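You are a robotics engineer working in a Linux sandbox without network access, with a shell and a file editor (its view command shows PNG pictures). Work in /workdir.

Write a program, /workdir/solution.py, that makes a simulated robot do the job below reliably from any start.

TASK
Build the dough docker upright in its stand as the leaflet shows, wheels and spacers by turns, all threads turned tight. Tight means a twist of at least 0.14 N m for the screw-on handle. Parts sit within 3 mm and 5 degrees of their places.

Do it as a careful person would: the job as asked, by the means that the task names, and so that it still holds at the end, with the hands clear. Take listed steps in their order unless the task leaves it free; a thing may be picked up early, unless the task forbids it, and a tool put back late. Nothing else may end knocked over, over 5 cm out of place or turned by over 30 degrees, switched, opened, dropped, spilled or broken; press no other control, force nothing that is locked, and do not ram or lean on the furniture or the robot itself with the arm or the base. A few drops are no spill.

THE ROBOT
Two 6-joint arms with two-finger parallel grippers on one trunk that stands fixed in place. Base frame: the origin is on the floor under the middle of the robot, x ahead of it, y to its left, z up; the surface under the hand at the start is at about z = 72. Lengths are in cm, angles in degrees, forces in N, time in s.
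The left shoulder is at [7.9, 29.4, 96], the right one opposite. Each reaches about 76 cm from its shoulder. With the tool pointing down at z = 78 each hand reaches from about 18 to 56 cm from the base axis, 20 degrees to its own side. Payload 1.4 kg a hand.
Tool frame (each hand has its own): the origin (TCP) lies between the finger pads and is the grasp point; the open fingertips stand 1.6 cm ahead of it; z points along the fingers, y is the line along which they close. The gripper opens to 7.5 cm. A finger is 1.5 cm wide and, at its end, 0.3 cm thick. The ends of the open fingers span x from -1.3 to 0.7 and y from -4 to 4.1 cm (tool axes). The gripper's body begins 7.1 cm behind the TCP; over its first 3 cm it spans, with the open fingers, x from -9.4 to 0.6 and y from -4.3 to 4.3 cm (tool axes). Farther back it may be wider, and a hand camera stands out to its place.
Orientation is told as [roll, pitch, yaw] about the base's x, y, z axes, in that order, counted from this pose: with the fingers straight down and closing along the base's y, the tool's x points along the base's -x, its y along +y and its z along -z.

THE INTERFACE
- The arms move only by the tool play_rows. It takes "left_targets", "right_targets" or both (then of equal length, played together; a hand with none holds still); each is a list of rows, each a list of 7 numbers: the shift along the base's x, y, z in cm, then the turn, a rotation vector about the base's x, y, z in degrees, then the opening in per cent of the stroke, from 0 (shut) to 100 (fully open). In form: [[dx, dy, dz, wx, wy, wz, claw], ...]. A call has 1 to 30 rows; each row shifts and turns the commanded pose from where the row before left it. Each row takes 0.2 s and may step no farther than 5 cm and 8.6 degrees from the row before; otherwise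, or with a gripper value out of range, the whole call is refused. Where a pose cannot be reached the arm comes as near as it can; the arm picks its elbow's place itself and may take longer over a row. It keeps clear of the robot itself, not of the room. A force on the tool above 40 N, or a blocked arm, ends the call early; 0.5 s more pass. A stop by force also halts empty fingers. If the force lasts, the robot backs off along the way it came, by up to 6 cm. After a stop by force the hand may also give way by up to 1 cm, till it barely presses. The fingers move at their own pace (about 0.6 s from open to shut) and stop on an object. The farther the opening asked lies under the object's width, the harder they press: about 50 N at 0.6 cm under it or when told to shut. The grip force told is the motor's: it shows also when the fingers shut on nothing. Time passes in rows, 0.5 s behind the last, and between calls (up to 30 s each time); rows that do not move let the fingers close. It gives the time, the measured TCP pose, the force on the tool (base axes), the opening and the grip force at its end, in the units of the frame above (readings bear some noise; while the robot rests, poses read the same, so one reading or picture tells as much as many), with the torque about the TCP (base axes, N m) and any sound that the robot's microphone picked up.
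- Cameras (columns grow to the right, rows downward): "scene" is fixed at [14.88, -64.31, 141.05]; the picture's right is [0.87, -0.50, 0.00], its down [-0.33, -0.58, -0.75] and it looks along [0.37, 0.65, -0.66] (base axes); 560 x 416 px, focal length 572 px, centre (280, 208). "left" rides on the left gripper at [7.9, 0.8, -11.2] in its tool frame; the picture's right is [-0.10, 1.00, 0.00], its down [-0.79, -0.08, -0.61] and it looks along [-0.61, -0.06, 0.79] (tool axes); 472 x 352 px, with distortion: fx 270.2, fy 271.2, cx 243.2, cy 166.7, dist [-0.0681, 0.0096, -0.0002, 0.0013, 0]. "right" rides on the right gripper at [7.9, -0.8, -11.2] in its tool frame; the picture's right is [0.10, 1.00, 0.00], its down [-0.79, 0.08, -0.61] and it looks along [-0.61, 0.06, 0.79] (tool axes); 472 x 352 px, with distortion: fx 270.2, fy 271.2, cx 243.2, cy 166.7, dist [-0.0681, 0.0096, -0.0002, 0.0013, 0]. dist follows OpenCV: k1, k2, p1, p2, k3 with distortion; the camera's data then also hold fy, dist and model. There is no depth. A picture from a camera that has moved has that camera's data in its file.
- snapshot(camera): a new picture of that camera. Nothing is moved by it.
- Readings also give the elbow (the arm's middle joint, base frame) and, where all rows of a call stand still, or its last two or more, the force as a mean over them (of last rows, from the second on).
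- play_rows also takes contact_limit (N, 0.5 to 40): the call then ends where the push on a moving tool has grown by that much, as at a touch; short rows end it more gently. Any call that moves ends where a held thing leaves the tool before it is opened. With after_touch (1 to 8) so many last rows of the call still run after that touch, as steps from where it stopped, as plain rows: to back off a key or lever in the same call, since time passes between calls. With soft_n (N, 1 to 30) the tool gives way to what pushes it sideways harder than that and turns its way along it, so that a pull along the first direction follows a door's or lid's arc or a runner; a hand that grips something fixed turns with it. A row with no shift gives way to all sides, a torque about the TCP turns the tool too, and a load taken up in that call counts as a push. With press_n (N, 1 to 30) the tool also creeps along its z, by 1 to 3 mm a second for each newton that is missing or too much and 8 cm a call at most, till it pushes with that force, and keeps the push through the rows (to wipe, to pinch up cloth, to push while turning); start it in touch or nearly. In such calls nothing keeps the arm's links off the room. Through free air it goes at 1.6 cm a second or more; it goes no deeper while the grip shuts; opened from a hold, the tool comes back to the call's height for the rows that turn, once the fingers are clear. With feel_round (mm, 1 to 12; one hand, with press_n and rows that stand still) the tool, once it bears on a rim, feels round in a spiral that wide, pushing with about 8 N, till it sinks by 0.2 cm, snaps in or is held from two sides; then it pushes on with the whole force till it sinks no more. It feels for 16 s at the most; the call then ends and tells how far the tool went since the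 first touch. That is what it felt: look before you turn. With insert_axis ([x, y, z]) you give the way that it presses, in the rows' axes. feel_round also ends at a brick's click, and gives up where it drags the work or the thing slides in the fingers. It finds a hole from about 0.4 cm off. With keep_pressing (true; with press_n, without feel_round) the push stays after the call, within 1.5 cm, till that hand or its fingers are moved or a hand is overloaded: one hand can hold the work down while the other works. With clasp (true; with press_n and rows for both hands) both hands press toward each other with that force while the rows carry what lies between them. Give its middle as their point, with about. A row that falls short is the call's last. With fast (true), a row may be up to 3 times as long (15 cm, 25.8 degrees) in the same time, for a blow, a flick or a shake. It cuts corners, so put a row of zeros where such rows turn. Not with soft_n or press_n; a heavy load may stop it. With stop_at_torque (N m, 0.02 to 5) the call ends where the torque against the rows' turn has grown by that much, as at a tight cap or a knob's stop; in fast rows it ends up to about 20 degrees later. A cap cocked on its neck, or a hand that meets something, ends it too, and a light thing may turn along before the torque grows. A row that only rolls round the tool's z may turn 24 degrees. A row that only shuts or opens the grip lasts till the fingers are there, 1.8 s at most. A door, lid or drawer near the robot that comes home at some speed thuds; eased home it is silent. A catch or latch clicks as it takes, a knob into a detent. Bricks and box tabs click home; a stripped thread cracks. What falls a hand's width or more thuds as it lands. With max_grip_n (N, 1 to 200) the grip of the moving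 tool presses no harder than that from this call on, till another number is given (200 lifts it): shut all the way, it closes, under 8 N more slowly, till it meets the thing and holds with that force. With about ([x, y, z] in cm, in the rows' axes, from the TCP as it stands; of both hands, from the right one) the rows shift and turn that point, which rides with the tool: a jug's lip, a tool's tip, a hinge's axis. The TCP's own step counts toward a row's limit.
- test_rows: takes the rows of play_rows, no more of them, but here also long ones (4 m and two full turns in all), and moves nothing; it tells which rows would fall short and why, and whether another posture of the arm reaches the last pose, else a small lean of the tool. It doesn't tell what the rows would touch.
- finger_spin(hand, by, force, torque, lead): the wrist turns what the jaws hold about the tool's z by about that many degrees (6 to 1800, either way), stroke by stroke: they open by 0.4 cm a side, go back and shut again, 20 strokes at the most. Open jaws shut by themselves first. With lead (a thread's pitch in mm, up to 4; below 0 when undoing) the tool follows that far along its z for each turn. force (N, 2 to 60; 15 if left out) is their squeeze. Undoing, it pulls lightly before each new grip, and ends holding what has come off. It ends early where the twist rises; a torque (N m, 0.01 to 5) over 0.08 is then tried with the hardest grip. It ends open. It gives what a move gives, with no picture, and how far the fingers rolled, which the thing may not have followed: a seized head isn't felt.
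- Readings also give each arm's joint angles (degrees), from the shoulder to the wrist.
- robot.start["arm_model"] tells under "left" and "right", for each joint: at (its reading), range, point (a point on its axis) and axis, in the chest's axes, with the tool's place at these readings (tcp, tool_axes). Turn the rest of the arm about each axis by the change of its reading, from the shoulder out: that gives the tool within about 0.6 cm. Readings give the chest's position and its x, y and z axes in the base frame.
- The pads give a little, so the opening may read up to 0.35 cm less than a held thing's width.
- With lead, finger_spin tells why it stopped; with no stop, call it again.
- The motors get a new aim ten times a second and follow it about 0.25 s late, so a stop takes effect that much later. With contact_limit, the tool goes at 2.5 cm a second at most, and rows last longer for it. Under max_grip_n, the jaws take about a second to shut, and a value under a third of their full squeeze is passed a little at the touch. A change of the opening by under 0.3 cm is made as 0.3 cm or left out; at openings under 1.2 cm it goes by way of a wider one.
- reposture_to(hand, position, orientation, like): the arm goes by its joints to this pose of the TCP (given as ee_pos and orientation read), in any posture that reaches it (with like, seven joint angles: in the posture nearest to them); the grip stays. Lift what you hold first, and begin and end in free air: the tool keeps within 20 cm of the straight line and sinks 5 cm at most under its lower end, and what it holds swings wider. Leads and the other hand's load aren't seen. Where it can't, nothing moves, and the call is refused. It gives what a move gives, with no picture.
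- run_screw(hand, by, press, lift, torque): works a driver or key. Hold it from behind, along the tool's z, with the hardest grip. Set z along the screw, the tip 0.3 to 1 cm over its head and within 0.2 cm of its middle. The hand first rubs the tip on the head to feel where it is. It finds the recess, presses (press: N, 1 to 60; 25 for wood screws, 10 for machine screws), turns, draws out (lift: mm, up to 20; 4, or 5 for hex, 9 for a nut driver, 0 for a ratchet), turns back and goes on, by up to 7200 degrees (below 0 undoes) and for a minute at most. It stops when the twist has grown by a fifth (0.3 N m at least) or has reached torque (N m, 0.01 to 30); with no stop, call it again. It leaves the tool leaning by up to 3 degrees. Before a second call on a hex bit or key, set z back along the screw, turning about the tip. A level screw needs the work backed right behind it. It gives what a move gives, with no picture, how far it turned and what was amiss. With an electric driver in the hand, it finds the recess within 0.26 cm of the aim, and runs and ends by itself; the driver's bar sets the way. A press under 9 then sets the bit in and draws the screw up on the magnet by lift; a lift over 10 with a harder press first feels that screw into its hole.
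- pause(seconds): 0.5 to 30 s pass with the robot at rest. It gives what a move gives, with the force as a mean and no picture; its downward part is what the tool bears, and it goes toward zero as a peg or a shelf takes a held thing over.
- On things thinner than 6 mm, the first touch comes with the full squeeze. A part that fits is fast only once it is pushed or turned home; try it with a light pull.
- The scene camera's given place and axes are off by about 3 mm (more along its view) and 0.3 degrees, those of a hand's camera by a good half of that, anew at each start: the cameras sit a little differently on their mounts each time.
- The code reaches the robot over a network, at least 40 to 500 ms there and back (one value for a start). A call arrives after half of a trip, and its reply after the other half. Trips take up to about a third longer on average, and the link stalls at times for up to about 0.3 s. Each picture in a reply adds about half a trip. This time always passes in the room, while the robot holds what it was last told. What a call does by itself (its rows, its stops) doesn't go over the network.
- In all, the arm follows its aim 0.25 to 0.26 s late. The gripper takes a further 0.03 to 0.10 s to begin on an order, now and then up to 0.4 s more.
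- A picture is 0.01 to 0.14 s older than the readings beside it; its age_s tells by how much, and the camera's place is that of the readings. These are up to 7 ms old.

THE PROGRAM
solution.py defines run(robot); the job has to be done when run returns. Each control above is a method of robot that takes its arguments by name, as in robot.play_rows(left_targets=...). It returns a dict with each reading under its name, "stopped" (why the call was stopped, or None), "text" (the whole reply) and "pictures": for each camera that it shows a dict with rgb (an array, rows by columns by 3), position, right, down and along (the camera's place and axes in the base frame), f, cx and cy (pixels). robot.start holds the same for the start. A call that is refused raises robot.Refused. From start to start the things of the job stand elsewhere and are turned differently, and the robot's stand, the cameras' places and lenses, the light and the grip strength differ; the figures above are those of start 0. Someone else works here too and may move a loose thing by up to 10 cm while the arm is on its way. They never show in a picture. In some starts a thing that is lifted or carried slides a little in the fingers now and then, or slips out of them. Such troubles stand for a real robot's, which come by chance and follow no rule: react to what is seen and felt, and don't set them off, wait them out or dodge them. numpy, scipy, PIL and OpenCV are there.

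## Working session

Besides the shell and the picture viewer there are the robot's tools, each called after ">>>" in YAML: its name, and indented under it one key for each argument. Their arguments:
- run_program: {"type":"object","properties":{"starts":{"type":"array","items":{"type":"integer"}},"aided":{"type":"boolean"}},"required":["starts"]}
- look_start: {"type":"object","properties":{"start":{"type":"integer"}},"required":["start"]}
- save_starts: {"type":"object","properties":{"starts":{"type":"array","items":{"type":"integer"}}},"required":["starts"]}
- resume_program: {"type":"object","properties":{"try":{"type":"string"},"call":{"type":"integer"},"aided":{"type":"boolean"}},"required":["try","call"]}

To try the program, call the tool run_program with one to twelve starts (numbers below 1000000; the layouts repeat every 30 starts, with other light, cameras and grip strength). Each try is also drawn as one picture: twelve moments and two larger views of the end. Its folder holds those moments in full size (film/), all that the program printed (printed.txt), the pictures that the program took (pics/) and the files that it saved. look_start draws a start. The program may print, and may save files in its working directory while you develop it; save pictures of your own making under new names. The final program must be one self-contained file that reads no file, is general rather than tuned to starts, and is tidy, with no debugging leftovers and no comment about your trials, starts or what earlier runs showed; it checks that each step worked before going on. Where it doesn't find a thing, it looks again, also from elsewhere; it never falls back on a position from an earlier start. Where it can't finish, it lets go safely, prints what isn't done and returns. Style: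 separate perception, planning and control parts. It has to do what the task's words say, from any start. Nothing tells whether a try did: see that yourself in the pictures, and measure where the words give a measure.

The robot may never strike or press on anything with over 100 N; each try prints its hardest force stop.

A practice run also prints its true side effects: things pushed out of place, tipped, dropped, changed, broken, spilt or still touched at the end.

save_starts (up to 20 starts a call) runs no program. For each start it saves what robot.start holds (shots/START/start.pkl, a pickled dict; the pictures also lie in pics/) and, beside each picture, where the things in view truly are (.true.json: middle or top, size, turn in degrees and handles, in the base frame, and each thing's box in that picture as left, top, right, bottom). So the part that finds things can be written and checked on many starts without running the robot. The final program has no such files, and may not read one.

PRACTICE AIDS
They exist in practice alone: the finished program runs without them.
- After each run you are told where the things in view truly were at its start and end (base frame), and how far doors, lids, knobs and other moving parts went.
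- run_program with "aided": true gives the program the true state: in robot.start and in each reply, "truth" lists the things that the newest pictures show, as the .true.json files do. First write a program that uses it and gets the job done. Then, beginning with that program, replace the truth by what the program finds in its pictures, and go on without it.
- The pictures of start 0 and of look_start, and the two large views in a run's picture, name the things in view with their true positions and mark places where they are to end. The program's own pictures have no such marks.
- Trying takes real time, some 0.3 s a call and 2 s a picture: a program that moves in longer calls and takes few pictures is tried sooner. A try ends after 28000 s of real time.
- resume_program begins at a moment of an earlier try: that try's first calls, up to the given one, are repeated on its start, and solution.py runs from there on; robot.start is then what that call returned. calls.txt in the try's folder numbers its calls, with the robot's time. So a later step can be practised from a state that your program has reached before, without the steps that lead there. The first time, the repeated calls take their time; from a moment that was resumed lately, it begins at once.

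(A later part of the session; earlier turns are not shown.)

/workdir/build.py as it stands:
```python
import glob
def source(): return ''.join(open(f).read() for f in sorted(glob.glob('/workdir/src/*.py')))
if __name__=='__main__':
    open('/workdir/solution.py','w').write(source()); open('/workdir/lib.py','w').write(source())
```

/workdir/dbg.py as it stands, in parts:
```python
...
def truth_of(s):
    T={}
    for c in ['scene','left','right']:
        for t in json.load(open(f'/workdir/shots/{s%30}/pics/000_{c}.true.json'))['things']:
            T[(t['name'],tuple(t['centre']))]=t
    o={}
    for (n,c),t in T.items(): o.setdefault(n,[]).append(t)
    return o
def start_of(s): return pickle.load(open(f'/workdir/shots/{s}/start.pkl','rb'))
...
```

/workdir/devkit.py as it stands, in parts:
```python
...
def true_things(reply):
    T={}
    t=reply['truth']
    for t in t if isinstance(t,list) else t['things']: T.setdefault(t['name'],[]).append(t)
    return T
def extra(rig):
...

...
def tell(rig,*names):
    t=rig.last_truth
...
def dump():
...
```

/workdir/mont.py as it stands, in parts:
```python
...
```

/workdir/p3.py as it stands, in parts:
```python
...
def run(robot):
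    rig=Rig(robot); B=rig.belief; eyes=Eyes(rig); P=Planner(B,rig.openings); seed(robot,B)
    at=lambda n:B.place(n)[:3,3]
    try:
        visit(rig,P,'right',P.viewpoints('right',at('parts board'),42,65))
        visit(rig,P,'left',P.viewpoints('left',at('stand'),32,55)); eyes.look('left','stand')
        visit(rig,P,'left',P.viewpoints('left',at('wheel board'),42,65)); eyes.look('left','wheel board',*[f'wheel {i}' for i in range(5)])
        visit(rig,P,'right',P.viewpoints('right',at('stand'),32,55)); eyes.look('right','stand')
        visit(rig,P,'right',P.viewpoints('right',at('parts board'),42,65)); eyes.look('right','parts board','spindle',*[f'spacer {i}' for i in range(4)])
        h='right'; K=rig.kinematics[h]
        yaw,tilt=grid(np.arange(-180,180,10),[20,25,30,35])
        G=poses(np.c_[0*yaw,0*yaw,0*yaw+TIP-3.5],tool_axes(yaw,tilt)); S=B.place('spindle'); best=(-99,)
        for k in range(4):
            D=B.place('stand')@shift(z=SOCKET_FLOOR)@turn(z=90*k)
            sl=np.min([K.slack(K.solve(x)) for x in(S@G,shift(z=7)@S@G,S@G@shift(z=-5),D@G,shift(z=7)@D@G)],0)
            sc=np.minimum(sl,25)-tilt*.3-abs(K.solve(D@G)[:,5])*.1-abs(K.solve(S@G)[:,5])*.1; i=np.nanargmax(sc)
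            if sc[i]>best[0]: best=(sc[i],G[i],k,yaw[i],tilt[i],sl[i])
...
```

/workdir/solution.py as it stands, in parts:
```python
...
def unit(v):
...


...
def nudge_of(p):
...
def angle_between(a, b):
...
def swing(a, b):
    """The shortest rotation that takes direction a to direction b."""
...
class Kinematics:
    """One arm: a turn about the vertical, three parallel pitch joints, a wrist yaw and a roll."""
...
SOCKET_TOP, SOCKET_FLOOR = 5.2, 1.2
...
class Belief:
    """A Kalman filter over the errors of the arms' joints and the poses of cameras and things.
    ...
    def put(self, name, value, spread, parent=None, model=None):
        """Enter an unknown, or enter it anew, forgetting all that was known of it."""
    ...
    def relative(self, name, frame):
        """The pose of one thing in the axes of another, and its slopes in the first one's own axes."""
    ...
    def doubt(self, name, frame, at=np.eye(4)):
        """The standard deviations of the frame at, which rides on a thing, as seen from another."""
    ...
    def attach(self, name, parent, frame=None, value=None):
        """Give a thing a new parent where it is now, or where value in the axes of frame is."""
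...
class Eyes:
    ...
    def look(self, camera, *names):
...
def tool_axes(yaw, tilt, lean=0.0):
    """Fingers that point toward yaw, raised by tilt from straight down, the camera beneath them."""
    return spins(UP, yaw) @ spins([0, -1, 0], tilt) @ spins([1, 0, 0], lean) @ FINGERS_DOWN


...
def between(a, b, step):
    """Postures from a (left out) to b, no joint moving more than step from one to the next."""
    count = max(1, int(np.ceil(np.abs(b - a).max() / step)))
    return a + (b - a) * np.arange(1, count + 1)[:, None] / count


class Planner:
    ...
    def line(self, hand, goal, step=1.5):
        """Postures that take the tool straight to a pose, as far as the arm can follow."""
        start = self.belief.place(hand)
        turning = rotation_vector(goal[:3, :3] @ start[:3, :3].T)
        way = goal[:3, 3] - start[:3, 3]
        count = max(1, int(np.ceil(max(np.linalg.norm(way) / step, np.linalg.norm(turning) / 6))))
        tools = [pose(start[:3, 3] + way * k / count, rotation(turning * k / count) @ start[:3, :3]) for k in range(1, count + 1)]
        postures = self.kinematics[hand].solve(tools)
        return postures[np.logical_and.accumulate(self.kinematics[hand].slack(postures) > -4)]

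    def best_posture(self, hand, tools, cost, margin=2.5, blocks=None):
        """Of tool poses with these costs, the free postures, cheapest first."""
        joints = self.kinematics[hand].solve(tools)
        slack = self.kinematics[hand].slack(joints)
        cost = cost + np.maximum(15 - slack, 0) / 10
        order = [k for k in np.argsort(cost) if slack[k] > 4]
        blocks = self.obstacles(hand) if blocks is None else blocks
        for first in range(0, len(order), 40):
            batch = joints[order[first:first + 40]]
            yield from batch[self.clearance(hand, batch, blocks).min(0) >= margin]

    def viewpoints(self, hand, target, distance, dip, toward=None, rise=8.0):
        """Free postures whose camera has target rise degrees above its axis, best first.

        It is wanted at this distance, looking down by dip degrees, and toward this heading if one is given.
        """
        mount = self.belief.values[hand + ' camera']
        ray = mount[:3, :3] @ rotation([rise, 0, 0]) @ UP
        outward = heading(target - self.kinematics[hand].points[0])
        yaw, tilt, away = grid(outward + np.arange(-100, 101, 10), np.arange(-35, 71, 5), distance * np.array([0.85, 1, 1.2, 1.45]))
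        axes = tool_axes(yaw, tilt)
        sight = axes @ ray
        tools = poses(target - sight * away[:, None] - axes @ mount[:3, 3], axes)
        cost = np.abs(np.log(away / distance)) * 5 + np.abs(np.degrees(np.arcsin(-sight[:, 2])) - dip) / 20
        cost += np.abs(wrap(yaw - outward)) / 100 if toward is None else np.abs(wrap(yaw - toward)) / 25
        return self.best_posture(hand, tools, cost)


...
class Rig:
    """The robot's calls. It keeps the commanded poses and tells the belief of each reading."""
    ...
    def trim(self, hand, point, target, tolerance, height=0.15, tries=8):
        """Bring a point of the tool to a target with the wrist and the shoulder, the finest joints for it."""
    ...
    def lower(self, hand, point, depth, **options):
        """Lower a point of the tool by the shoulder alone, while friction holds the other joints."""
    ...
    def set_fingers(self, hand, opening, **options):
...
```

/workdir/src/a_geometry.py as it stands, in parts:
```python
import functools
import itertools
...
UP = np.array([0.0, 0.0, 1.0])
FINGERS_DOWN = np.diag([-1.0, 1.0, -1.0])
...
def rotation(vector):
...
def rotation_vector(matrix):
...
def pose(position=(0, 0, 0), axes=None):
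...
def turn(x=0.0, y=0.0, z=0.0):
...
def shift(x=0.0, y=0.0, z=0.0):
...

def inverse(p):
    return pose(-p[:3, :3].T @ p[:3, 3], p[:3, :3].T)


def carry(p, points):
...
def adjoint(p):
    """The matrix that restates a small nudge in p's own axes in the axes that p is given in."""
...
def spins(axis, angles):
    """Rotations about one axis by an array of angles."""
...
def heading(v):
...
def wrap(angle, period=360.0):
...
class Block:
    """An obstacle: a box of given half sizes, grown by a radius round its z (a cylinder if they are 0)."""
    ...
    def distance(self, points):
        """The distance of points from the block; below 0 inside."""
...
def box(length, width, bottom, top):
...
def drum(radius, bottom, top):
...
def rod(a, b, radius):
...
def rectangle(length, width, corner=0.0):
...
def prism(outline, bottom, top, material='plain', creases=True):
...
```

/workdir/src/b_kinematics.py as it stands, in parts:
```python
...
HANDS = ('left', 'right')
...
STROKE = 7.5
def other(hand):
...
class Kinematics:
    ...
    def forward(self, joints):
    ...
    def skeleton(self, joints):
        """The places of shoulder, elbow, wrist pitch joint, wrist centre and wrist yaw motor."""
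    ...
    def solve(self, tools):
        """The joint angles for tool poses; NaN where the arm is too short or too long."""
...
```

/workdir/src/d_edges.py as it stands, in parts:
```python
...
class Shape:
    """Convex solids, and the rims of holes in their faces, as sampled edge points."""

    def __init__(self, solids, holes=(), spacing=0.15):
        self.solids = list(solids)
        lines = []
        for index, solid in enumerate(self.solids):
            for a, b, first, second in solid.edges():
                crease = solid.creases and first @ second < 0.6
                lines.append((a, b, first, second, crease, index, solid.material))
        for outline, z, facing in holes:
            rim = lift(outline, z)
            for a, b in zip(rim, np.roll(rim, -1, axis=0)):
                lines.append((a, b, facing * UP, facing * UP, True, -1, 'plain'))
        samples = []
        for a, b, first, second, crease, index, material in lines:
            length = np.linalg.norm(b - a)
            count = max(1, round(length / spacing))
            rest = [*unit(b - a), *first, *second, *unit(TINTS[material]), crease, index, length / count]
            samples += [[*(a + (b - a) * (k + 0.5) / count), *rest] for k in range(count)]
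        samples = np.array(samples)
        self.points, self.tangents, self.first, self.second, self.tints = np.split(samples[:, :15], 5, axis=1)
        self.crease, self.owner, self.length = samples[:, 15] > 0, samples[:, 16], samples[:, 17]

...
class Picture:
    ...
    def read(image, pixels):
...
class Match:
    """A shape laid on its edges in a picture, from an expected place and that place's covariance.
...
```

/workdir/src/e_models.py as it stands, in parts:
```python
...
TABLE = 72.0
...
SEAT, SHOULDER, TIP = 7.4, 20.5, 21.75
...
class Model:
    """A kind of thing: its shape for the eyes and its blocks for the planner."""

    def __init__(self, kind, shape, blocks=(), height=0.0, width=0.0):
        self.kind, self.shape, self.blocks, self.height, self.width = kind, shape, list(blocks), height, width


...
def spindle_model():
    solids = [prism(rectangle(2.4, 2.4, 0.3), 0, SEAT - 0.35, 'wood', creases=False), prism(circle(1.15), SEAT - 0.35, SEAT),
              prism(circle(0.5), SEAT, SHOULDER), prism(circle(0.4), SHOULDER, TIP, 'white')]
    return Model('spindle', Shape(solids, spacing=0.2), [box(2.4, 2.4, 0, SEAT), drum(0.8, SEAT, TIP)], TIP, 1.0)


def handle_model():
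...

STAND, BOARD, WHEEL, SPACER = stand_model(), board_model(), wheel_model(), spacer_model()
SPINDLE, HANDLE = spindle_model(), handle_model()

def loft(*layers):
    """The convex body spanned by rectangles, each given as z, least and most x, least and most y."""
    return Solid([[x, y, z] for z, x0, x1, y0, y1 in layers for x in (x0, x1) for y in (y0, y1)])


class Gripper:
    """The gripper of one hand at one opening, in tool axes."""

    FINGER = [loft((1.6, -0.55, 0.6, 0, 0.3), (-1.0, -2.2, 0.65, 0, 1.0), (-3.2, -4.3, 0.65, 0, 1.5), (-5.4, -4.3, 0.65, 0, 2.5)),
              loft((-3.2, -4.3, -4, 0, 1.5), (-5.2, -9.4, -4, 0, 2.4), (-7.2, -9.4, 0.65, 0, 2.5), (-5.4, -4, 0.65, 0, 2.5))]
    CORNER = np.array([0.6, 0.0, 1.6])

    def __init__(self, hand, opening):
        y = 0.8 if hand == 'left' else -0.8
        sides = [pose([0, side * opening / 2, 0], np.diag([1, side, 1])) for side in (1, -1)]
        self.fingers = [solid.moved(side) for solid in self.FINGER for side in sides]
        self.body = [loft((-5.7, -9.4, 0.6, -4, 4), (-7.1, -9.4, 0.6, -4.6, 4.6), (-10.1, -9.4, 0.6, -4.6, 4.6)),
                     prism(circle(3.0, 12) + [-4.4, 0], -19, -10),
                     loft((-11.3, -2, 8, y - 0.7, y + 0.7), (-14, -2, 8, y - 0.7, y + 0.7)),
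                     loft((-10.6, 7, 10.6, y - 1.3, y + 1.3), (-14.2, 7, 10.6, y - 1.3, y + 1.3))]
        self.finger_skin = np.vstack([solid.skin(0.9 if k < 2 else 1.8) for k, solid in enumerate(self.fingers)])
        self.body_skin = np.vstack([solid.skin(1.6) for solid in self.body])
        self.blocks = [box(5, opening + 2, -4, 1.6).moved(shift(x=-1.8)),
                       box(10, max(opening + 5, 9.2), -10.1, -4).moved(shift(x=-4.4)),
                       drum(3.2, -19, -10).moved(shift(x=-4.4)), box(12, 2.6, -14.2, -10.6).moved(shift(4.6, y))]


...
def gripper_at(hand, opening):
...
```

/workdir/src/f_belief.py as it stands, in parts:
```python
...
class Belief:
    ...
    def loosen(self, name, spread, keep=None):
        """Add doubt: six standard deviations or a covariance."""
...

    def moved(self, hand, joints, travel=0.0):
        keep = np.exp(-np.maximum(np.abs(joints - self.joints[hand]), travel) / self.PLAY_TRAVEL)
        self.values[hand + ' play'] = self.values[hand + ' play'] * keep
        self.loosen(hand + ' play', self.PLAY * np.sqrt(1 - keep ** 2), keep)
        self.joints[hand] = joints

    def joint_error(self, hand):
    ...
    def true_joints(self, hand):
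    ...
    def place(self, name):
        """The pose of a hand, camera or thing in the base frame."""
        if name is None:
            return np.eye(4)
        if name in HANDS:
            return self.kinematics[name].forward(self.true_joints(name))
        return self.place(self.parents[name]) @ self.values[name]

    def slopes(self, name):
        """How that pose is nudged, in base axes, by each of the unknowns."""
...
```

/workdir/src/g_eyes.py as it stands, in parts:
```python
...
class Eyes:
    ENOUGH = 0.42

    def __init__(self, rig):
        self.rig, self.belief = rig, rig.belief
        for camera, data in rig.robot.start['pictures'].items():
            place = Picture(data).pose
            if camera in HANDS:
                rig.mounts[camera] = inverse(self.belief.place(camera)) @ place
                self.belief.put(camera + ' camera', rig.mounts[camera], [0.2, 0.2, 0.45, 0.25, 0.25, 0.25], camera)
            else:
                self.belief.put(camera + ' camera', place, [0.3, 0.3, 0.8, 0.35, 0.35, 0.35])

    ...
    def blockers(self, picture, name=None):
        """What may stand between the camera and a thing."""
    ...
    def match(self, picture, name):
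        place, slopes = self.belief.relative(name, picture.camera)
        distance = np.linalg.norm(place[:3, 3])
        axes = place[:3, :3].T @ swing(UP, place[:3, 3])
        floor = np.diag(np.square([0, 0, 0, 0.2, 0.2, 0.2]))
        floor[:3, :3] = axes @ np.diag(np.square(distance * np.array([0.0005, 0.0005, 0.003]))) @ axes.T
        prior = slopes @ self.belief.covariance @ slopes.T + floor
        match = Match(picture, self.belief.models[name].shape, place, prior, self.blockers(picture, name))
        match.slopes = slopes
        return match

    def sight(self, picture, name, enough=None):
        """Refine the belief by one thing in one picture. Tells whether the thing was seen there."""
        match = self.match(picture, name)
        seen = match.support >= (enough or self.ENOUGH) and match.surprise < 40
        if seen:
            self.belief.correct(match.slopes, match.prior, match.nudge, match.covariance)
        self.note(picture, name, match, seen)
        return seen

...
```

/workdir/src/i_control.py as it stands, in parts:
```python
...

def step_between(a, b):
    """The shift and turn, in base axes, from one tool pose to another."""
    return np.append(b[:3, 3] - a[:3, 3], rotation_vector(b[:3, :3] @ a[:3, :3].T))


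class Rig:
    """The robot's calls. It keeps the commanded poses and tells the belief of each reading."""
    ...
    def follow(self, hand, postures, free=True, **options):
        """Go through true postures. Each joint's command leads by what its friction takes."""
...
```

```bash
cd /workdir && python3 - <<'E'
import re
def sub(f,a,b,n=1):
    s=open(f).read(); assert a in s,(f,a); open(f,'w').write(s.replace(a,b) if n==0 else s.replace(a,b,n))
sub('src/d_edges.py',"def __init__(self, solids, holes=(), spacing=0.15):","def __init__(self, solids, holes=(), spacing=0.15, above=-np.inf):")
sub('src/d_edges.py',"        samples = np.array(samples)\n","        samples = np.array([sample for sample in samples if sample[2] > above])\n")
s=open('src/e_models.py').read()
i=s.index('class Gripper:'); j=s.index("        self.body = [loft")
s=s[:i]+'''class Gripper:
    """The gripper of one hand at one opening, in tool axes. CORNER is the lowest point of tilted fingers."""

    FINGER = [loft((1.6, -0.57, 0.54, 0.03, 0.29), (0.4, -1.67, 0.54, 0.03, 0.5), (-1.0, -2.6, 0.54, 0.03, 0.76)),
              loft((-1.0, -2.6, 0.54, 0, 0.76), (-3.2, -4.3, 0.65, 0, 1.5), (-5.4, -4.3, 0.65, 0, 2.5)),
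              loft((-3.2, -4.3, -4, 0, 1.5), (-5.2, -9.4, -4, 0, 2.4), (-7.2, -9.4, 0.65, 0, 2.5), (-5.4, -4, 0.65, 0, 2.5))]
    CORNER = np.array([0.54, 0.0, 1.6])

    def __init__(self, hand, opening):
        y = 0.8 if hand == 'left' else -0.8
        sides = [pose([0, side * opening / 2, 0], np.diag([1, side, 1])) for side in (1, -1)]
        self.fingers = [solid.moved(side) for solid in self.FINGER for side in sides]
'''+s[j:]
s=s.replace("solid.skin(0.9 if k < 2 else 1.8)","solid.skin(0.7 if k < 2 else 1.8)")
s=s.replace("for x in (x0, x1) for y in (y0, y1)])","for x in (x0, x1) for y in (y0, y1)], creases=False)")
s+='''

OPEN_FINGERTIPS = Shape(gripper_at('left', STROKE).fingers[:2], spacing=0.12, above=-0.9)
'''
s=s.replace('''STAND, BOARD, WHEEL, SPACER =''','''def holder_model():
    return Model('holder', Shape([prism(rectangle(3.6, 3.6), 0, 2.5, 'dark')], spacing=0.3), [box(3.8, 3.8, 0, 2.6)])


STAND, BOARD, WHEEL, SPACER =''').replace("SPINDLE, HANDLE = spindle_model(), handle_model()","SPINDLE, HANDLE, HOLDER = spindle_model(), handle_model(), holder_model()")
open('src/e_models.py','w').write(s)
sub('src/f_belief.py','''    def moved(self, hand''','''    def shake(self, name, spread):
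        """Add doubt that is given in the axes of the thing's parent."""
        change = adjoint(inverse(self.values[name]))
        self.loosen(name, change @ np.diag(np.square(spread)) @ change.T)

    def spot(self, name, point=(0, 0, 0)):
        return carry(self.place(name), point)

    def moved(self, hand''')
sub('src/g_eyes.py',"[0.2, 0.2, 0.45, 0.25, 0.25, 0.25]","[0.13, 0.13, 0.25, 0.2, 0.2, 0.2]")
sub('src/g_eyes.py',"ENOUGH = 0.42","ENOUGH = 0.5")
sub('src/g_eyes.py','''        match = Match(picture, self.belief.models[name].shape, place, prior, self.blockers(picture, name))
''','''        if name in HANDS:
            match = Match(picture, OPEN_FINGERTIPS, place, prior)
        else:
            match = Match(picture, self.belief.models[name].shape, place, prior, self.blockers(picture, name))
''')
sub('src/g_eyes.py',"match.surprise < 40","match.surprise < 30")
E
cat > src/h_planning.py <<'E'


# ======================================================================================
# Planning: free postures, paths, viewpoints and grasps.
# ======================================================================================

TABLE_TOP = box(200, 300, 60, TABLE).moved(shift(x=110))
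OWN_BODY = [box(60, 96, 0, 85).moved(shift(x=-16)), box(20, 36, 85, 140).moved(shift(x=-4)),
            *(drum(4, 85, 101).moved(shift(6, y)) for y in (30, -30))]
FAR = 4.0
APPROACH = 5.0


def tool_axes(yaw, tilt, lean=0.0):
    """Fingers that point toward yaw, raised by tilt from straight down, the camera beneath them."""
    return spins(UP, yaw) @ spins([0, -1, 0], tilt) @ spins([1, 0, 0], lean) @ FINGERS_DOWN


def poses(positions, axes):
    result = np.zeros(axes.shape[:-2] + (4, 4))
    result[..., :3, :3], result[..., :3, 3], result[..., 3, 3] = axes, positions, 1
    return result


def grid(*values):
    return [axis.ravel() for axis in np.meshgrid(*(np.asarray(v, float) for v in values), indexing='ij')]


def between(a, b, step):
    """Postures from a (left out) to b, no joint moving more than step from one to the next."""
    count = max(1, int(np.ceil(np.abs(b - a).max() / step)))
    return a + (b - a) * np.arange(1, count + 1)[:, None] / count


def room_round(points, tools, blocks):
    """For each tool pose: the least distance of these points of the tool from the blocks, FAR at most."""
    middle = (points.min(0) + points.max(0)) / 2
    radius = np.linalg.norm(points - middle, axis=1).max()
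    placed = points @ np.swapaxes(tools[:, :3, :3], 1, 2) + tools[:, None, :3, 3]
    room = np.full(len(tools), FAR)
    for block in blocks:
        near = block.distance(tools[:, :3, :3] @ middle + tools[:, :3, 3]) - radius < room
        if near.any():
            room[near] = np.minimum(room[near], block.distance(placed[near]).min(1))
    return room


class Planner:
    """All postures here are true ones: the joint readings plus the errors that the belief has found."""

    def __init__(self, belief, openings):
        self.belief, self.kinematics, self.openings = belief, belief.kinematics, openings
        self.keep_out = []
        self.random = np.random.default_rng(0)

    def slack(self, hand, joints):
        return self.kinematics[hand].slack(joints - self.belief.joint_error(hand))

    def strain(self, hand, joints):
        """How awkward postures are: near a limit, or with the wrist far from straight. Infinite if out of reach."""
        slack = self.slack(hand, joints)
        strain = np.maximum(15 - slack, 0) / 10 + np.abs(joints[..., 4] - 90) / 60 + np.abs(joints[..., 5]) / 200
        return np.where(slack > 3, strain, np.inf)

    def thing_blocks(self, names):
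        return [block.moved(self.belief.place(name)) for name in names for block in self.belief.models[name].blocks]

    def held_by(self, hand):
        return [name for name in self.belief.models if self.belief.parents[name] == hand]

    def arm_blocks(self, hand):
        joints = self.belief.true_joints(hand)
        tool, marks = self.kinematics[hand].forward(joints), self.kinematics[hand].skeleton(joints)
        blocks = [block.moved(tool) for block in gripper_at(hand, self.openings[hand]).blocks]
        blocks += [rod(a, b, 4.0) for a, b in zip(marks, marks[1:])]
        return [Block(block.place, block.half + [0, 0, 1.5], block.radius + 1.5) for block in blocks]

    def obstacles(self, hand):
        names = [name for name in self.belief.models if self.belief.parents[name] != hand]
        return [TABLE_TOP, *self.keep_out, *self.thing_blocks(names), *self.arm_blocks(other(hand))]

    def body_room(self, hand, joints, blocks):
        """The room round the arm behind its fingers. The robot shuns its own body by where it reads the arm to be."""
        kinematics, skin = self.kinematics[hand], gripper_at(hand, STROKE).body_skin
        marks = kinematics.skeleton(joints)
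        forearm = marks[:, 1:2] + (marks[:, 2:3] - marks[:, 1:2]) * np.linspace(0, 1, 7)[:, None]
        links = np.concatenate([forearm, marks[:, 3:]], axis=1)
        rooms = [block.distance(links).min(1) - 4.0 for block in blocks]
        rooms.append(room_round(skin, kinematics.forward(joints), [*blocks, *OWN_BODY]))
        rooms.append(room_round(skin, kinematics.forward(joints - self.belief.joint_error(hand)), OWN_BODY) - 1.5)
        return np.min(rooms, axis=0)

    def clearance(self, hand, joints, blocks):
        """For each posture: the room round the whole arm and what it holds."""
        load = [carry(self.belief.values[name], self.belief.models[name].skin) for name in self.held_by(hand)]
        front = np.vstack([gripper_at(hand, self.openings[hand]).finger_skin, *load])
        return np.minimum(room_round(front, self.kinematics[hand].forward(joints), [*blocks, *OWN_BODY]),
                          self.body_room(hand, joints, blocks))

    def path(self, hand, goal, margin=2.0):
        """Postures that lead to goal with margin all round, by way of up to three others; or None."""
        start, blocks = self.belief.true_joints(hand), self.obstacles(hand)
        kinematics = self.kinematics[hand]
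        ends = self.clearance(hand, np.array([start, goal]), blocks) - 0.15
        spots = kinematics.forward(np.array([start, goal]))[:, :3, 3]

        def is_free(postures):
            away = np.linalg.norm(kinematics.forward(postures)[:, None, :3, 3] - spots, axis=2)
            return np.all(self.clearance(hand, postures, blocks) >= np.minimum(margin, (ends + 0.15 * away).min(1)))

        def raised(joints, shifts):
            tools = np.tile(kinematics.forward(joints), (len(shifts), 1, 1))
            tools[:, :3, 3] += shifts
            return kinematics.solve(tools)

        routes = [[goal]]
        for spread in (2, 5, 10, 16):
            offsets = self.random.normal([-0.4, 0, 0.7], 0.6, (3, 25, 3)) * spread
            first, last, middle = raised(start, offsets[0]), raised(goal, offsets[1]), raised((start + goal) / 2, offsets[2])
            middle += self.random.normal(0, spread, middle.shape) * [0.5, 0, 0, 1, 1, 1]
            options = [[a, goal] for a in (*middle, *first[:8], *last[:8])] + [[a, b, goal] for a, b in zip(first, last)]
            options += [[a, m, b, goal] for a, m, b in zip(first, middle, last)] if spread > 5 else []
            options = [route for route in options if self.slack(hand, np.array(route[:-1])).min() > 2]
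            routes += sorted(options, key=lambda route: np.abs(np.diff([start, *route], axis=0)).max(1).sum())
        for route in routes if ends[1] > 0 else ():
            legs = list(zip([start, *route], route))
            if is_free(np.array(route)) and all(is_free(between(a, b, 1.5)) for a, b in legs):
                return np.vstack([between(a, b, 4.0) for a, b in legs])
        return None

    def line(self, hand, goal, step=1.5):
        """Postures that take the tool straight to a pose, as far as the arm can follow."""
        start = self.belief.place(hand)
        way, turning = np.split(step_between(start, goal), 2)
        count = max(1, int(np.ceil(max(np.linalg.norm(way) / step, np.linalg.norm(turning) / 6))))
        tools = [pose(start[:3, 3] + way * k / count, rotation(turning * k / count) @ start[:3, :3]) for k in range(1, count + 1)]
        postures = self.kinematics[hand].solve(tools)
        return postures[np.logical_and.accumulate(self.slack(hand, postures) > -4)]

    def free_postures(self, hand, tools, cost, margin=2.5):
        """Of tool poses with these costs, the free postures, cheapest first."""
        joints = self.kinematics[hand].solve(tools)
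        cost = cost + self.strain(hand, joints)
        order = [k for k in np.argsort(cost) if np.isfinite(cost[k])]
        blocks = self.obstacles(hand)
        for first in range(0, len(order), 40):
            batch = joints[order[first:first + 40]]
            yield from batch[self.clearance(hand, batch, blocks) >= margin]

    def viewpoints(self, hand, target, distance, dip, toward=None, rise=8.0):
        """Free postures whose camera has target rise degrees above its axis, best first.

        It is wanted at this distance, looking down by dip degrees, and toward this heading if one is given.
        """
        mount = self.belief.values[hand + ' camera']
        ray = mount[:3, :3] @ rotation([rise, 0, 0]) @ UP
        outward = heading(target - self.kinematics[hand].points[0])
        yaw, tilt, away = grid(outward + np.arange(-100, 101, 10), np.arange(-35, 71, 5), distance * np.array([0.85, 1, 1.2, 1.45]))
        axes = tool_axes(yaw, tilt)
        sight = axes @ ray
        tools = poses(target - sight * away[:, None] - axes @ mount[:3, 3], axes)
        cost = np.abs(np.log(away / distance)) * 5 + np.abs(np.degrees(np.arcsin(-sight[:, 2])) - dip) / 20
        return self.free_postures(hand, tools, cost + (0 if toward is None else np.abs(wrap(yaw - toward)) / 15))

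    def delivery_strain(self, hand, holds, delivery):
        """For each hold (rows) and each place of a delivery (columns): the worst strain on its way in."""
        tools = delivery.places[None] @ holds[:, None]
        strains = [self.strain(hand, self.kinematics[hand].solve(shift(z=rise) @ tools)) for rise in delivery.rises]
        return np.max(strains, axis=0) + delivery.costs

    def grasps(self, name, delivery=None):
        """The ways in which a hand can take a thing and then deliver it, best first."""
        model, place = self.belief.models[name], self.belief.place(name)
        if model.height < model.width and place[2, 2] < 0:
            place = place @ turn(x=180)
        holds, costs = model_holds(model)
        others = [thing for thing in self.belief.models if thing != name and self.belief.parents[thing] not in HANDS]
        boards = [thing for thing in others if self.belief.models[thing] is BOARD]
        floors = [TABLE_TOP, *self.thing_blocks(boards)]
        things = self.thing_blocks(thing for thing in others if thing not in boards) + self.keep_out
        found = []
        for hand in HANDS:
            stations = np.array([shift(z=rise) @ place @ holds for rise in (0, APPROACH / 2, APPROACH)])
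            joints = self.kinematics[hand].solve(stations)
            total = costs + self.strain(hand, joints).max(0)
            index = np.flatnonzero(np.isfinite(total))
            if delivery and len(index):
                total[index] += self.delivery_strain(hand, holds[index], delivery).min(1)
                index = index[np.isfinite(total[index])]
            if not len(index):
                continue
            body = np.min([self.body_room(hand, station[index], floors + things) for station in joints], axis=0)
            for gap in model.gaps:
                opening = min(model.width + 2 * gap, STROKE)
                skin = np.vstack([gripper_at(hand, width).finger_skin for width in (opening, model.width)])
                below = room_round(skin, stations[0, index], floors)
                beside = np.min([room_round(skin, station[index], things) for station in stations], axis=0)
                tight = np.maximum(1.2 - beside, 0) * 2 + np.maximum(2 - body, 0) + (model.gaps[0] - gap) * 2
                for k in np.flatnonzero((below > 0.1) & (beside > 0.15) & (body > 0.9)):
                    hold = inverse(self.belief.place(name)) @ place @ holds[index[k]]
                    found.append(Grasp(total[index[k]] + tight[k], name, hand, hold, opening))
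        return sorted(found, key=lambda grasp: grasp.cost)


Grasp = collections.namedtuple('Grasp', 'cost name hand hold opening')
Delivery = collections.namedtuple('Delivery', 'places costs rises')


def model_holds(model):
    """Tool poses in a thing's own axes by which it can be held, and how little each is liked."""
    if model is SPINDLE:
        yaw, tilt = grid(np.arange(0, 360, 10), [15, 20, 25, 30, 35])
        return poses([0, 0, TIP - 3.5], tool_axes(yaw, tilt)), np.abs(tilt - 22) / 15
    yaw, tilt, up = grid(np.arange(0, 360, 9), [10, 17, 24, 31], [0.22, 0.45])
    axes = tool_axes(yaw, tilt)
    corners = spins(UP, yaw) @ [-0.4 if model is WHEEL else -0.15, 0, 0] + (up - model.height / 2)[:, None] * UP
    return poses(corners - axes @ Gripper.CORNER, axes), (31 - tilt) / 12 + (up - 0.22) * 5
E
python3 - <<'E'
def sub(f,a,b,n=1):
    s=open(f).read(); assert a in s,(f,a); open(f,'w').write(s.replace(a,b,n))
sub('/workdir/src/a_geometry.py',"import functools","import collections\nimport functools")
sub('/workdir/src/a_geometry.py',"def inverse(p):",'''def step_between(a, b):
    """The shift and turn, in base axes, from one pose to another."""
    return np.append(b[:3, 3] - a[:3, 3], rotation_vector(b[:3, :3] @ a[:3, :3].T))


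def inverse(p):''')
sub('/workdir/src/i_control.py','''def step_between(a, b):
    """The shift and turn, in base axes, from one tool pose to another."""
    return np.append(b[:3, 3] - a[:3, 3], rotation_vector(b[:3, :3] @ a[:3, :3].T))


''','')
sub('/workdir/src/e_models.py','''    """A kind of thing: its shape for the eyes and its blocks for the planner."""

    def __init__(self, kind, shape, blocks=(), height=0.0, width=0.0):
        self.kind, self.shape, self.blocks, self.height, self.width = kind, shape, list(blocks), height, width
''','''    """A kind of thing: its shape for the eyes, its blocks for the planner, and the width by which it is held.

    gaps: how far from its sides the open fingers may pass, the best first.
    """

    def __init__(self, kind, shape, blocks=(), height=0.0, width=0.0, gaps=(0.9, 0.5)):
        self.kind, self.shape, self.blocks = kind, shape, list(blocks)
        self.height, self.width, self.gaps = height, width, gaps
        self.skin = shape.points[np.unique(np.round(shape.points / 0.8), axis=0, return_index=True)[1]]
''')
sub('/workdir/src/e_models.py',"drum(0.8, SEAT, TIP)], TIP, 1.0)","drum(0.8, SEAT, TIP)], TIP, 1.0, [2.0])")
E
cat > gt.py <<'E'
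exec(open('dbg.py').read())
class R: pass
def fake(s):
    r=R(); r.start=start_of(s); r.start['truth']=[t for v in truth_of(s).values() for t in v]; return r
print(json.load(open('shots/27/pics/000_scene.true.json'))['things'][-4:])
E
python3 gt.py
```

```text
[{'name': 'screw-on handle', 'centre': [35.2, -31.6, 74.2], 'size': [2.4, 2.4, 7.4], 'yaw': -42.0, 'tilt': 90, 'foot_top_z': [73.0, 75.4], 'box': [377, 241, 395, 260]}, {'name': 'docker parts board', 'centre': [35.0, -36.3, 73.7], 'size': [27.0, 32.0, 3.5], 'yaw': -87.0, 'tilt': 0, 'foot_top_z': [72.0, 75.5], 'box': [352, 185, 464, 321]}, {'name': 'spiked wheel board', 'centre': [38.4, 21.5, 72.5], 'size': [27.0, 32.0, 1.0], 'yaw': -80.0, 'tilt': 0, 'foot_top_z': [72.0, 73.0], 'box': [129, 148, 237, 274]}, {'name': 'docker leaflet', 'centre': [67.3, -30.1, 85.3], 'size': [42.0, 19.3, 26.5], 'yaw': -103.0, 'tilt': 0, 'foot_top_z': [72.0, 98.5], 'box': [307, 33, 516, 188]}]
```

```bash
cd /workdir && cat > src/j_mover.py <<'E'


# ======================================================================================
# Control, part 2: planned moves.
# ======================================================================================

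class Mover:
    def __init__(self, rig, planner):
        self.rig, self.planner, self.belief = rig, planner, rig.belief

    def visit(self, hand, postures):
        """Go to the first of these postures to which there is a free path."""
        for goal in itertools.islice(postures, 5):
            path = self.planner.path(hand, goal) if np.isfinite(goal).all() else None
            if path is not None:
                return self.rig.follow(hand, path)
        return False

    def go(self, hand, tool):
        return self.visit(hand, [self.rig.kinematics[hand].solve(tool)])

    def straight(self, hand, tool, **options):
        return self.rig.follow(hand, self.planner.line(hand, tool), **options)

    def park(self, hand):
        """Take a hand up and to its own side, out of the other one's way."""
        side = 1 if hand == 'left' else -1
        x, y, z = grid([24, 27, 30], [33, 38, 43], [99, 102])
        tools = poses(np.column_stack([x, side * y, z]), tool_axes(0 * x + side * 5, 0 * x + 3))
        return self.visit(hand, self.planner.free_postures(hand, tools, np.abs(y - 35) / 10))
E
cat > pcommon.py <<'E'
def seed(robot,B):
    T=true_things(robot.start)
    t=T['docker stand'][0]; B.put('stand',pose([*t['centre'][:2],72],rotation([0,0,t['yaw']])),[.5,.5,.02,.05,.05,2],model=STAND)
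    t=T['docker spindle'][0]; B.put('spindle',pose([*t['centre'][:2],73],rotation([0,0,t['yaw']])),[.5,.5,.05,.3,.3,2],model=SPINDLE)
    B.put('holder',np.eye(4),[.01]*6,'spindle',HOLDER)
    for n,k in(('spiked wheel board','wheel board'),('docker parts board','parts board')):
        t=T[n][0]; B.put(k,pose([*t['centre'][:2],72],rotation([0,0,t['yaw']+90])),[.5,.5,.02,.05,.05,2],model=BOARD)
    for n,k,m in(('spiked wheel','wheel',WHEEL),('red spacer','spacer',SPACER)):
        for i,t in enumerate(T[n]): B.put(f'{k} {i}',pose(t['centre'],rotation([0,0,t['yaw']])),[.5,.5,.05,.5,.5,3 if m is WHEEL else .1],model=m)
    t=T['screw-on handle'][0]
    B.put('handle',pose(t['centre'],rotation([0,0,t['yaw']])@rotation([0,90,0]))@shift(z=-3.7),[.05,.5,.5,3,.5,.5],model=HANDLE)
import base64,zlib
MODELS={m.kind:m for m in(STAND,BOARD,WHEEL,SPACER,SPINDLE,HANDLE,HOLDER)}
def save(rig,tag,**more):
    B=rig.belief
    st=dict(B={k:v for k,v in B.__dict__.items() if k not in('kinematics','models')},models={n:m.kind for n,m in B.models.items()},
        rig={k:getattr(rig,k) for k in('aim','openings','claw','sag','bands','mounts')},model=rig.arm_model,more=more)
    pickle.dump(st,open(f'state_{tag}.pkl','wb')); print('SAVED',tag,'t',rig.reading['time_s'])
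def fresh(robot):
    rig=Rig(robot); rig.arm_model=(robot.start['arm_model'],robot.start['chest position']); eyes=Eyes(rig); return rig,eyes
def restore(robot,st):
    rig=Rig.__new__(Rig); rig.robot=robot; rig.reading=dict(robot.start); rig.arm_model=st['model']
    rig.kinematics={h:Kinematics(st['model'][0][h],st['model'][1]) for h in HANDS}; rig.__dict__.update(st['rig'])
    B=rig.belief=Belief.__new__(Belief); B.__dict__.update(st['B']); B.kinematics=rig.kinematics; B.models={n:MODELS[k] for n,k in st['models'].items()}
    eyes=Eyes.__new__(Eyes); eyes.rig,eyes.belief=rig,B
    return rig,eyes
E
cat > p6.py <<'E'
def run(robot):
    rig,eyes=restore(robot,STATE) if STATE else fresh(robot); B=rig.belief; P=Planner(B,rig.openings); M=Mover(rig,P); at=B.spot
    def pick(g):
        name,h=g.name,g.hand; model=B.models[name]; print('PICK',name,h,'cost %.2f'%g.cost,g.opening,'tilt',angle_between(-UP,g.hold[:3,2]))
        goal=lambda r=0:shift(z=r)@B.place(name)@g.hold
        rig.claw[h]=100*g.opening/STROKE
        assert M.go(h,goal(APPROACH)); eyes.look(h,name)
        M.straight(h,goal(1.2)); eyes.look(h,name)
        M.straight(h,goal(.3))
        rig.trim(h,Gripper.CORNER,carry(goal(),Gripper.CORNER),.15,.1); eyes.look(h,name)
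        print('corner',carry(B.relative(h,name)[0],Gripper.CORNER),carry(g.hold,Gripper.CORNER))
        rig.set_fingers(h,0); print(rig.openings,extra(rig))
        B.attach(name,h); B.shake(name,[.2,.3,.1,2,2,2])
        if model is WHEEL: B.loosen(name,[0,0,0,0,0,6])
        M.straight(h,shift(z=5)@B.place(h)); eyes.look(h,name); tell(rig,name.split()[0])
    def best_place(h,name,D):
        return int(np.argmin(P.delivery_strain(h,inverse(B.values[name])[None],D)[0]))
    try:
      if not STATE:
        seed(robot,B)
        for h in HANDS: M.park(h)
        for h,b,names in(('left','wheel board',[f'wheel {i}' for i in range(5)]),('right','parts board',['spindle',*[f'spacer {i}' for i in range(4)]])):
            eyes.look(h,h,'stand')
            M.visit(h,P.viewpoints(h,at(b),42,65)); eyes.look(h,h,b,*names)
            M.visit(h,P.viewpoints(h,at('stand'),32,55)); eyes.look(h,h,'stand'); M.park(h)
        B.attach('holder',None)
        D=Delivery(np.array([B.place('stand')@shift(z=SOCKET_FLOOR)@turn(z=90*k) for k in range(4)]),0,(0,7))
        g=P.grasps('spindle',D)[0]; h=g.hand; o=other(h); K=rig.kinematics[h]; pick(g); k=best_place(h,'spindle',D)
        goal=lambda z:B.place('stand')@shift(z=z)@turn(z=90*k)@inverse(B.values['spindle'])
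        assert M.go(h,goal(SOCKET_TOP+3))
        M.visit(o,P.viewpoints(o,at('stand')+[0,0,7],21,25,toward=heading(B.place(h)[:3,2])-90))
        eyes.look(o,'stand','spindle'); eyes.look(h,'spindle')
        rel=lambda:print('rel',nudge_of(turn(z=-90*k)@B.relative('spindle','stand')[0]),B.doubt('spindle','stand'))
        M.straight(h,goal(SOCKET_TOP+.5))
        for i in range(2):
            out=unit((at('stand')-K.points[0])*[1,1,0])
            rig.trim(h,B.values['spindle'][:3,3],at('stand',[0,0,SOCKET_TOP+.35])+.13*out,.06); eyes.look(o,'stand','spindle'); rel()
        rig.lower(h,B.values['spindle'][:3,3],1.0); B.shake('spindle',[.03,.03,.03,.2,.5,.3]); eyes.look(o,'stand','spindle'); rel()
        M.straight(h,goal(SOCKET_FLOOR-.3),free=False); B.shake('spindle',[.03,.03,.03,.2,.5,.3]); eyes.look(o,'stand','spindle'); rel(); tell(rig,'spindle','stand')
        rig.set_fingers(h,4); print(extra(rig)); B.put('spindle',shift(z=SOCKET_FLOOR)@turn(z=90*k),[.05,.05,.05,.7,.7,1],'stand')
        M.straight(h,B.place(h)@shift(z=-6)); eyes.look(o,'stand','spindle'); eyes.look(h,'spindle'); rel(); tell(rig,'spindle','stand')
        M.park(h); M.park(o); save(rig,'spindle')
      z=SEAT
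      for kind in(WHEEL,SPACER,WHEEL):
            tip=lambda d=0:at('spindle',[0,0,TIP+d])
            D=Delivery(np.array([B.place('spindle')@shift(z=TIP+kind.height/2)@turn(z=a) for a in range(0,360,10)]),0,(2.5,-6))
            g=min((g for n,m in B.models.items() if m is kind and B.parents[n] is None for g in P.grasps(n,D)[:1]),key=lambda g:g.cost)
            name,h=g.name,g.hand; o=other(h); pick(g); k=best_place(h,name,D)
            V=B.values[name]; up=V[:3,2]; print('in hand',V[:3,3],up,np.degrees(np.arctan2(-up[0],-up[2])))
            A0=(D.places[k]@inverse(V))[:3,:3]
            def goal(d):
                V=B.values[name]; A=swing(A0@V[:3,2],B.place('spindle')[:3,2])@A0
                return pose(tip(d+kind.height/2)-A@V[:3,3],A)
            assert M.go(h,goal(2.5))
            M.visit(o,P.viewpoints(o,tip(),19,10,toward=heading(A0[:,2])+(-95 if h=='right' else 95)))
            rel=lambda:print('rel',carry(B.relative(name,'spindle')[0],[0,0,-kind.height/2])-[0,0,TIP],B.relative(name,'spindle')[0][:2,2]*57.3,B.doubt(name,'spindle'))
            eyes.look(o,'spindle',name); eyes.look(h,name,'spindle'); rel()
            M.straight(h,goal(.5))
            for i in range(2):
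                rig.trim(h,carry(B.values[name],[0,0,-kind.height/2]),tip(.35),.06); eyes.look(o,'spindle',name); eyes.look(h,name,'spindle'); rel()
            save(rig,name.replace(' ','')+'_above',h=h,name=name,A0=A0)
            rig.lower(h,B.values[name][:3,3],1.2); eyes.look(o,'spindle',name); eyes.look(h,name,'spindle'); rel(); tell(rig,name[:-2],'spindle')
            for d in(-2.5,-6):
                M.straight(h,goal(d),free=False,pace=.6); B.loosen(name,[.03,.03,.03,1,1,1]); B.loosen('spindle',[0,0,0,.3,.3,.3]); eyes.look(o,'spindle',name); rel(); tell(rig,name[:-2],'spindle')
            rig.set_fingers(h,kind.width+1.5); print(extra(rig))
            B.put(name,shift(z=z+kind.height/2),[.03,.03,.3,.5,.5,10],'spindle'); z+=kind.height
            M.straight(h,B.place(h)@shift(z=-7)); eyes.look(h,'spindle',name); tell(rig,name[:-2],'spindle'); M.park(h); M.park(o); save(rig,name.replace(' ',''),z=z)
    finally: dump()
E
cat > mk.sh <<'E'
#!/bin/sh
# usage: mk.sh probe.py [state.pkl] -> solution.py = sources + devkit + probe
cd /workdir; (cat src/*.py; echo; echo "import pickle,sys,time; np.set_printoptions(precision=2,suppress=True,linewidth=220)"; cat devkit.py pcommon.py
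if [ -n "$2" ]; then python3 -c "import base64,zlib,sys;print('STATE=pickle.loads(zlib.decompress(base64.b64decode(%r)))'%base64.b64encode(zlib.compress(open('$2','rb').read())))"; else echo STATE=None; fi
cat $1) > solution.py; python3 -c "import ast;ast.parse(open('solution.py').read())"
E
./mk.sh p6.py
cat > gt.py <<'E'
exec(open('dbg.py').read()); exec(open('devkit.py').read()); exec(open('pcommon.py').read())
class R: pass
def fake(s):
    r=R(); r.start=start_of(s); r.start['truth']=[t for v in truth_of(s).values() for t in v]; return r
for s in range(30):
    r=fake(s); rig,eyes=fresh(r); B=rig.belief
    try: seed(r,B)
    except KeyError as e: print(s,'missing',e); continue
    B.attach('holder',None); P=Planner(B,rig.openings); t=time.time()
    D=Delivery(np.array([B.place('stand')@shift(z=SOCKET_FLOOR)@turn(z=90*k) for k in range(4)]),0,(0,7))
    out=[]; f=lambda G:'%s%.1f'%(G[0].hand[0],G[0].cost) if G else '----'
    out.append(f(P.grasps('spindle',D))); B.put('spindle',shift(z=SOCKET_FLOOR),[.05]*6,'stand')
    for n,m in B.models.items():
        if m in(WHEEL,SPACER):
            D=Delivery(np.array([B.place('spindle')@shift(z=TIP+m.height/2)@turn(z=a) for a in range(0,360,10)]),0,(2.5,-6))
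            G=P.grasps(n,D); out.append(n[0]+':'+f(G)+('' if G else str(B.spot(n))+f(P.grasps(n))))
    print(s,*out,'%.1fs'%(time.time()-t))
E
python3 gt.py
```

```text
0 r0.8 w:l0.9 w:l0.5 w:l0.1 w:l0.1 w:l0.1 s:r0.1 s:l0.1 s:l0.1 s:r2.7 1.1s
1 r0.6 w:l0.1 w:l0.1 w:l0.1 w:l0.1 w:l0.1 s:r0.1 s:r0.0 s:l0.1 s:r0.0 0.7s
2 r0.4 w:r0.4 w:l1.0 w:l0.1 w:l0.1 w:l0.1 s:r0.1 s:l0.1 s:l0.0 s:r0.0 1.0s
3 r0.5 w:r0.3 w:l1.1 w:l0.0 w:l0.1 w:r0.1 s:r0.0 s:l0.0 s:r0.0 0.7s
4 r0.2 w:r0.1 w:l0.0 w:l0.1 w:l0.1 w:l0.0 s:r0.5 s:r0.9 s:r0.9 s:r0.6 0.8s
5 r0.2 w:r0.0 w:l1.0 w:l0.1 w:l0.1 w:r0.1 s:r0.1 s:r0.7 s:l0.0 s:r0.0 1.0s
6 r0.6 w:r0.1 w:r0.1 w:l0.0 w:l0.0 w:r0.1 s:r3.7 s:r1.1 s:r0.1 0.7s
7 r0.4 w:r0.1 w:l0.8 w:l0.0 w:l0.0 w:r0.0 s:r0.1 s:l0.1 s:l0.3 s:r0.1 0.8s
8 r0.5 w:r0.3 w:l1.2 w:l0.0 w:l0.1 w:l0.1 s:r0.1 s:l2.5 s:r0.9 s:r0.1 0.9s
9 r0.2 w:r0.1 w:l1.3 w:l0.1 w:l0.1 w:l0.9 s:r0.1 s:l0.2 s:l0.2 s:r0.1 1.0s
10 r0.6 w:r0.1 w:r0.1 w:l0.1 w:r0.0 w:r0.0 s:r0.1 s:r1.0 s:r1.6 s:r0.3 0.9s
11 r0.3 w:r0.1 w:l0.9 w:l0.1 w:l0.1 w:l0.0 s:r0.1 s:l0.2 s:l0.1 s:r0.9 1.0s
12 r0.5 w:r0.1 w:l0.9 w:l0.1 w:l0.1 w:l0.0 s:r0.1 s:l0.1 s:l0.0 s:r0.1 0.8s
13 r0.4 w:r0.1 w:l1.0 w:l0.1 w:l0.0 w:r0.1 s:r0.5 s:l0.1 s:r1.0 s:r0.1 0.8s
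14 r0.6 w:r0.2 w:l1.3 w:l0.1 w:l0.5 w:l0.1 s:r0.1 s:l0.3 s:----[ 26.5 -28.5  73.5]---- s:r0.1 0.9s
15 r0.5 w:r0.4 w:r0.0 w:l0.1 w:l0.1 w:r0.5 s:r0.0 s:l0.0 s:r0.1 0.9s
16 r0.4 w:r0.1 w:r0.1 w:l0.1 w:l0.2 w:l0.1 s:r0.1 s:l0.8 s:r1.5 s:r0.1 1.0s
17 r0.6 w:r0.0 w:l1.0 w:l0.1 w:l0.1 w:l0.9 s:r0.1 s:l0.0 s:l0.8 s:r0.1 1.0s
18 r0.6 w:r0.1 w:l1.0 w:l0.1 w:l0.1 w:r0.5 s:r0.1 s:r1.1 s:r0.0 0.8s
19 r0.2 w:r0.1 w:l0.9 w:l0.1 w:l0.1 w:l0.1 s:r0.0 s:r0.1 s:r0.8 s:r0.0 0.7s
20 r0.5 w:r0.3 w:l0.1 w:l0.1 w:l0.1 w:l1.2 s:r0.5 s:l0.0 s:r0.8 s:r0.1 0.5s
21 r0.7 w:r0.1 w:l0.9 w:l0.2 w:l0.1 w:l0.1 s:r0.1 s:l0.1 s:l0.3 s:r0.1 1.0s
22 r0.2 w:r0.1 w:l1.0 w:l0.0 w:l0.1 w:r0.0 s:r0.0 s:l0.1 s:l0.1 s:r0.6 1.0s
23 r0.3 w:r0.1 w:l1.0 w:l0.1 w:l0.1 w:l0.1 s:r0.1 s:l0.1 s:l0.0 s:r0.3 0.9s
24 r0.4 w:r0.4 w:r0.1 w:l0.1 w:l0.1 w:r0.6 s:r0.1 s:l0.1 s:r0.5 s:r0.1 0.9s
25 r0.7 w:r0.1 w:l1.0 w:l0.2 w:l0.1 w:l0.1 s:r0.1 s:r0.0 s:r1.0 s:r0.4 0.7s
26 r0.2 w:l0.0 w:l0.9 w:l0.1 w:l0.1 w:l0.1 s:r0.0 s:l0.1 s:l0.0 s:r0.0 0.8s
27 r0.6 w:r0.0 w:r0.1 w:l0.0 w:l0.0 w:l0.1 s:r0.1 s:l0.3 s:r1.8 s:r0.1 1.0s
28 r0.5 w:r0.0 w:l1.0 w:l0.1 w:l0.0 w:l0.1 s:r0.0 s:l0.0 s:l0.3 s:r0.0 0.9s
29 r0.6 w:r0.0 w:l0.5 w:l0.1 w:l0.1 w:l0.1 s:r1.3 s:l0.5 s:r1.3 s:r0.1 0.5s
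```

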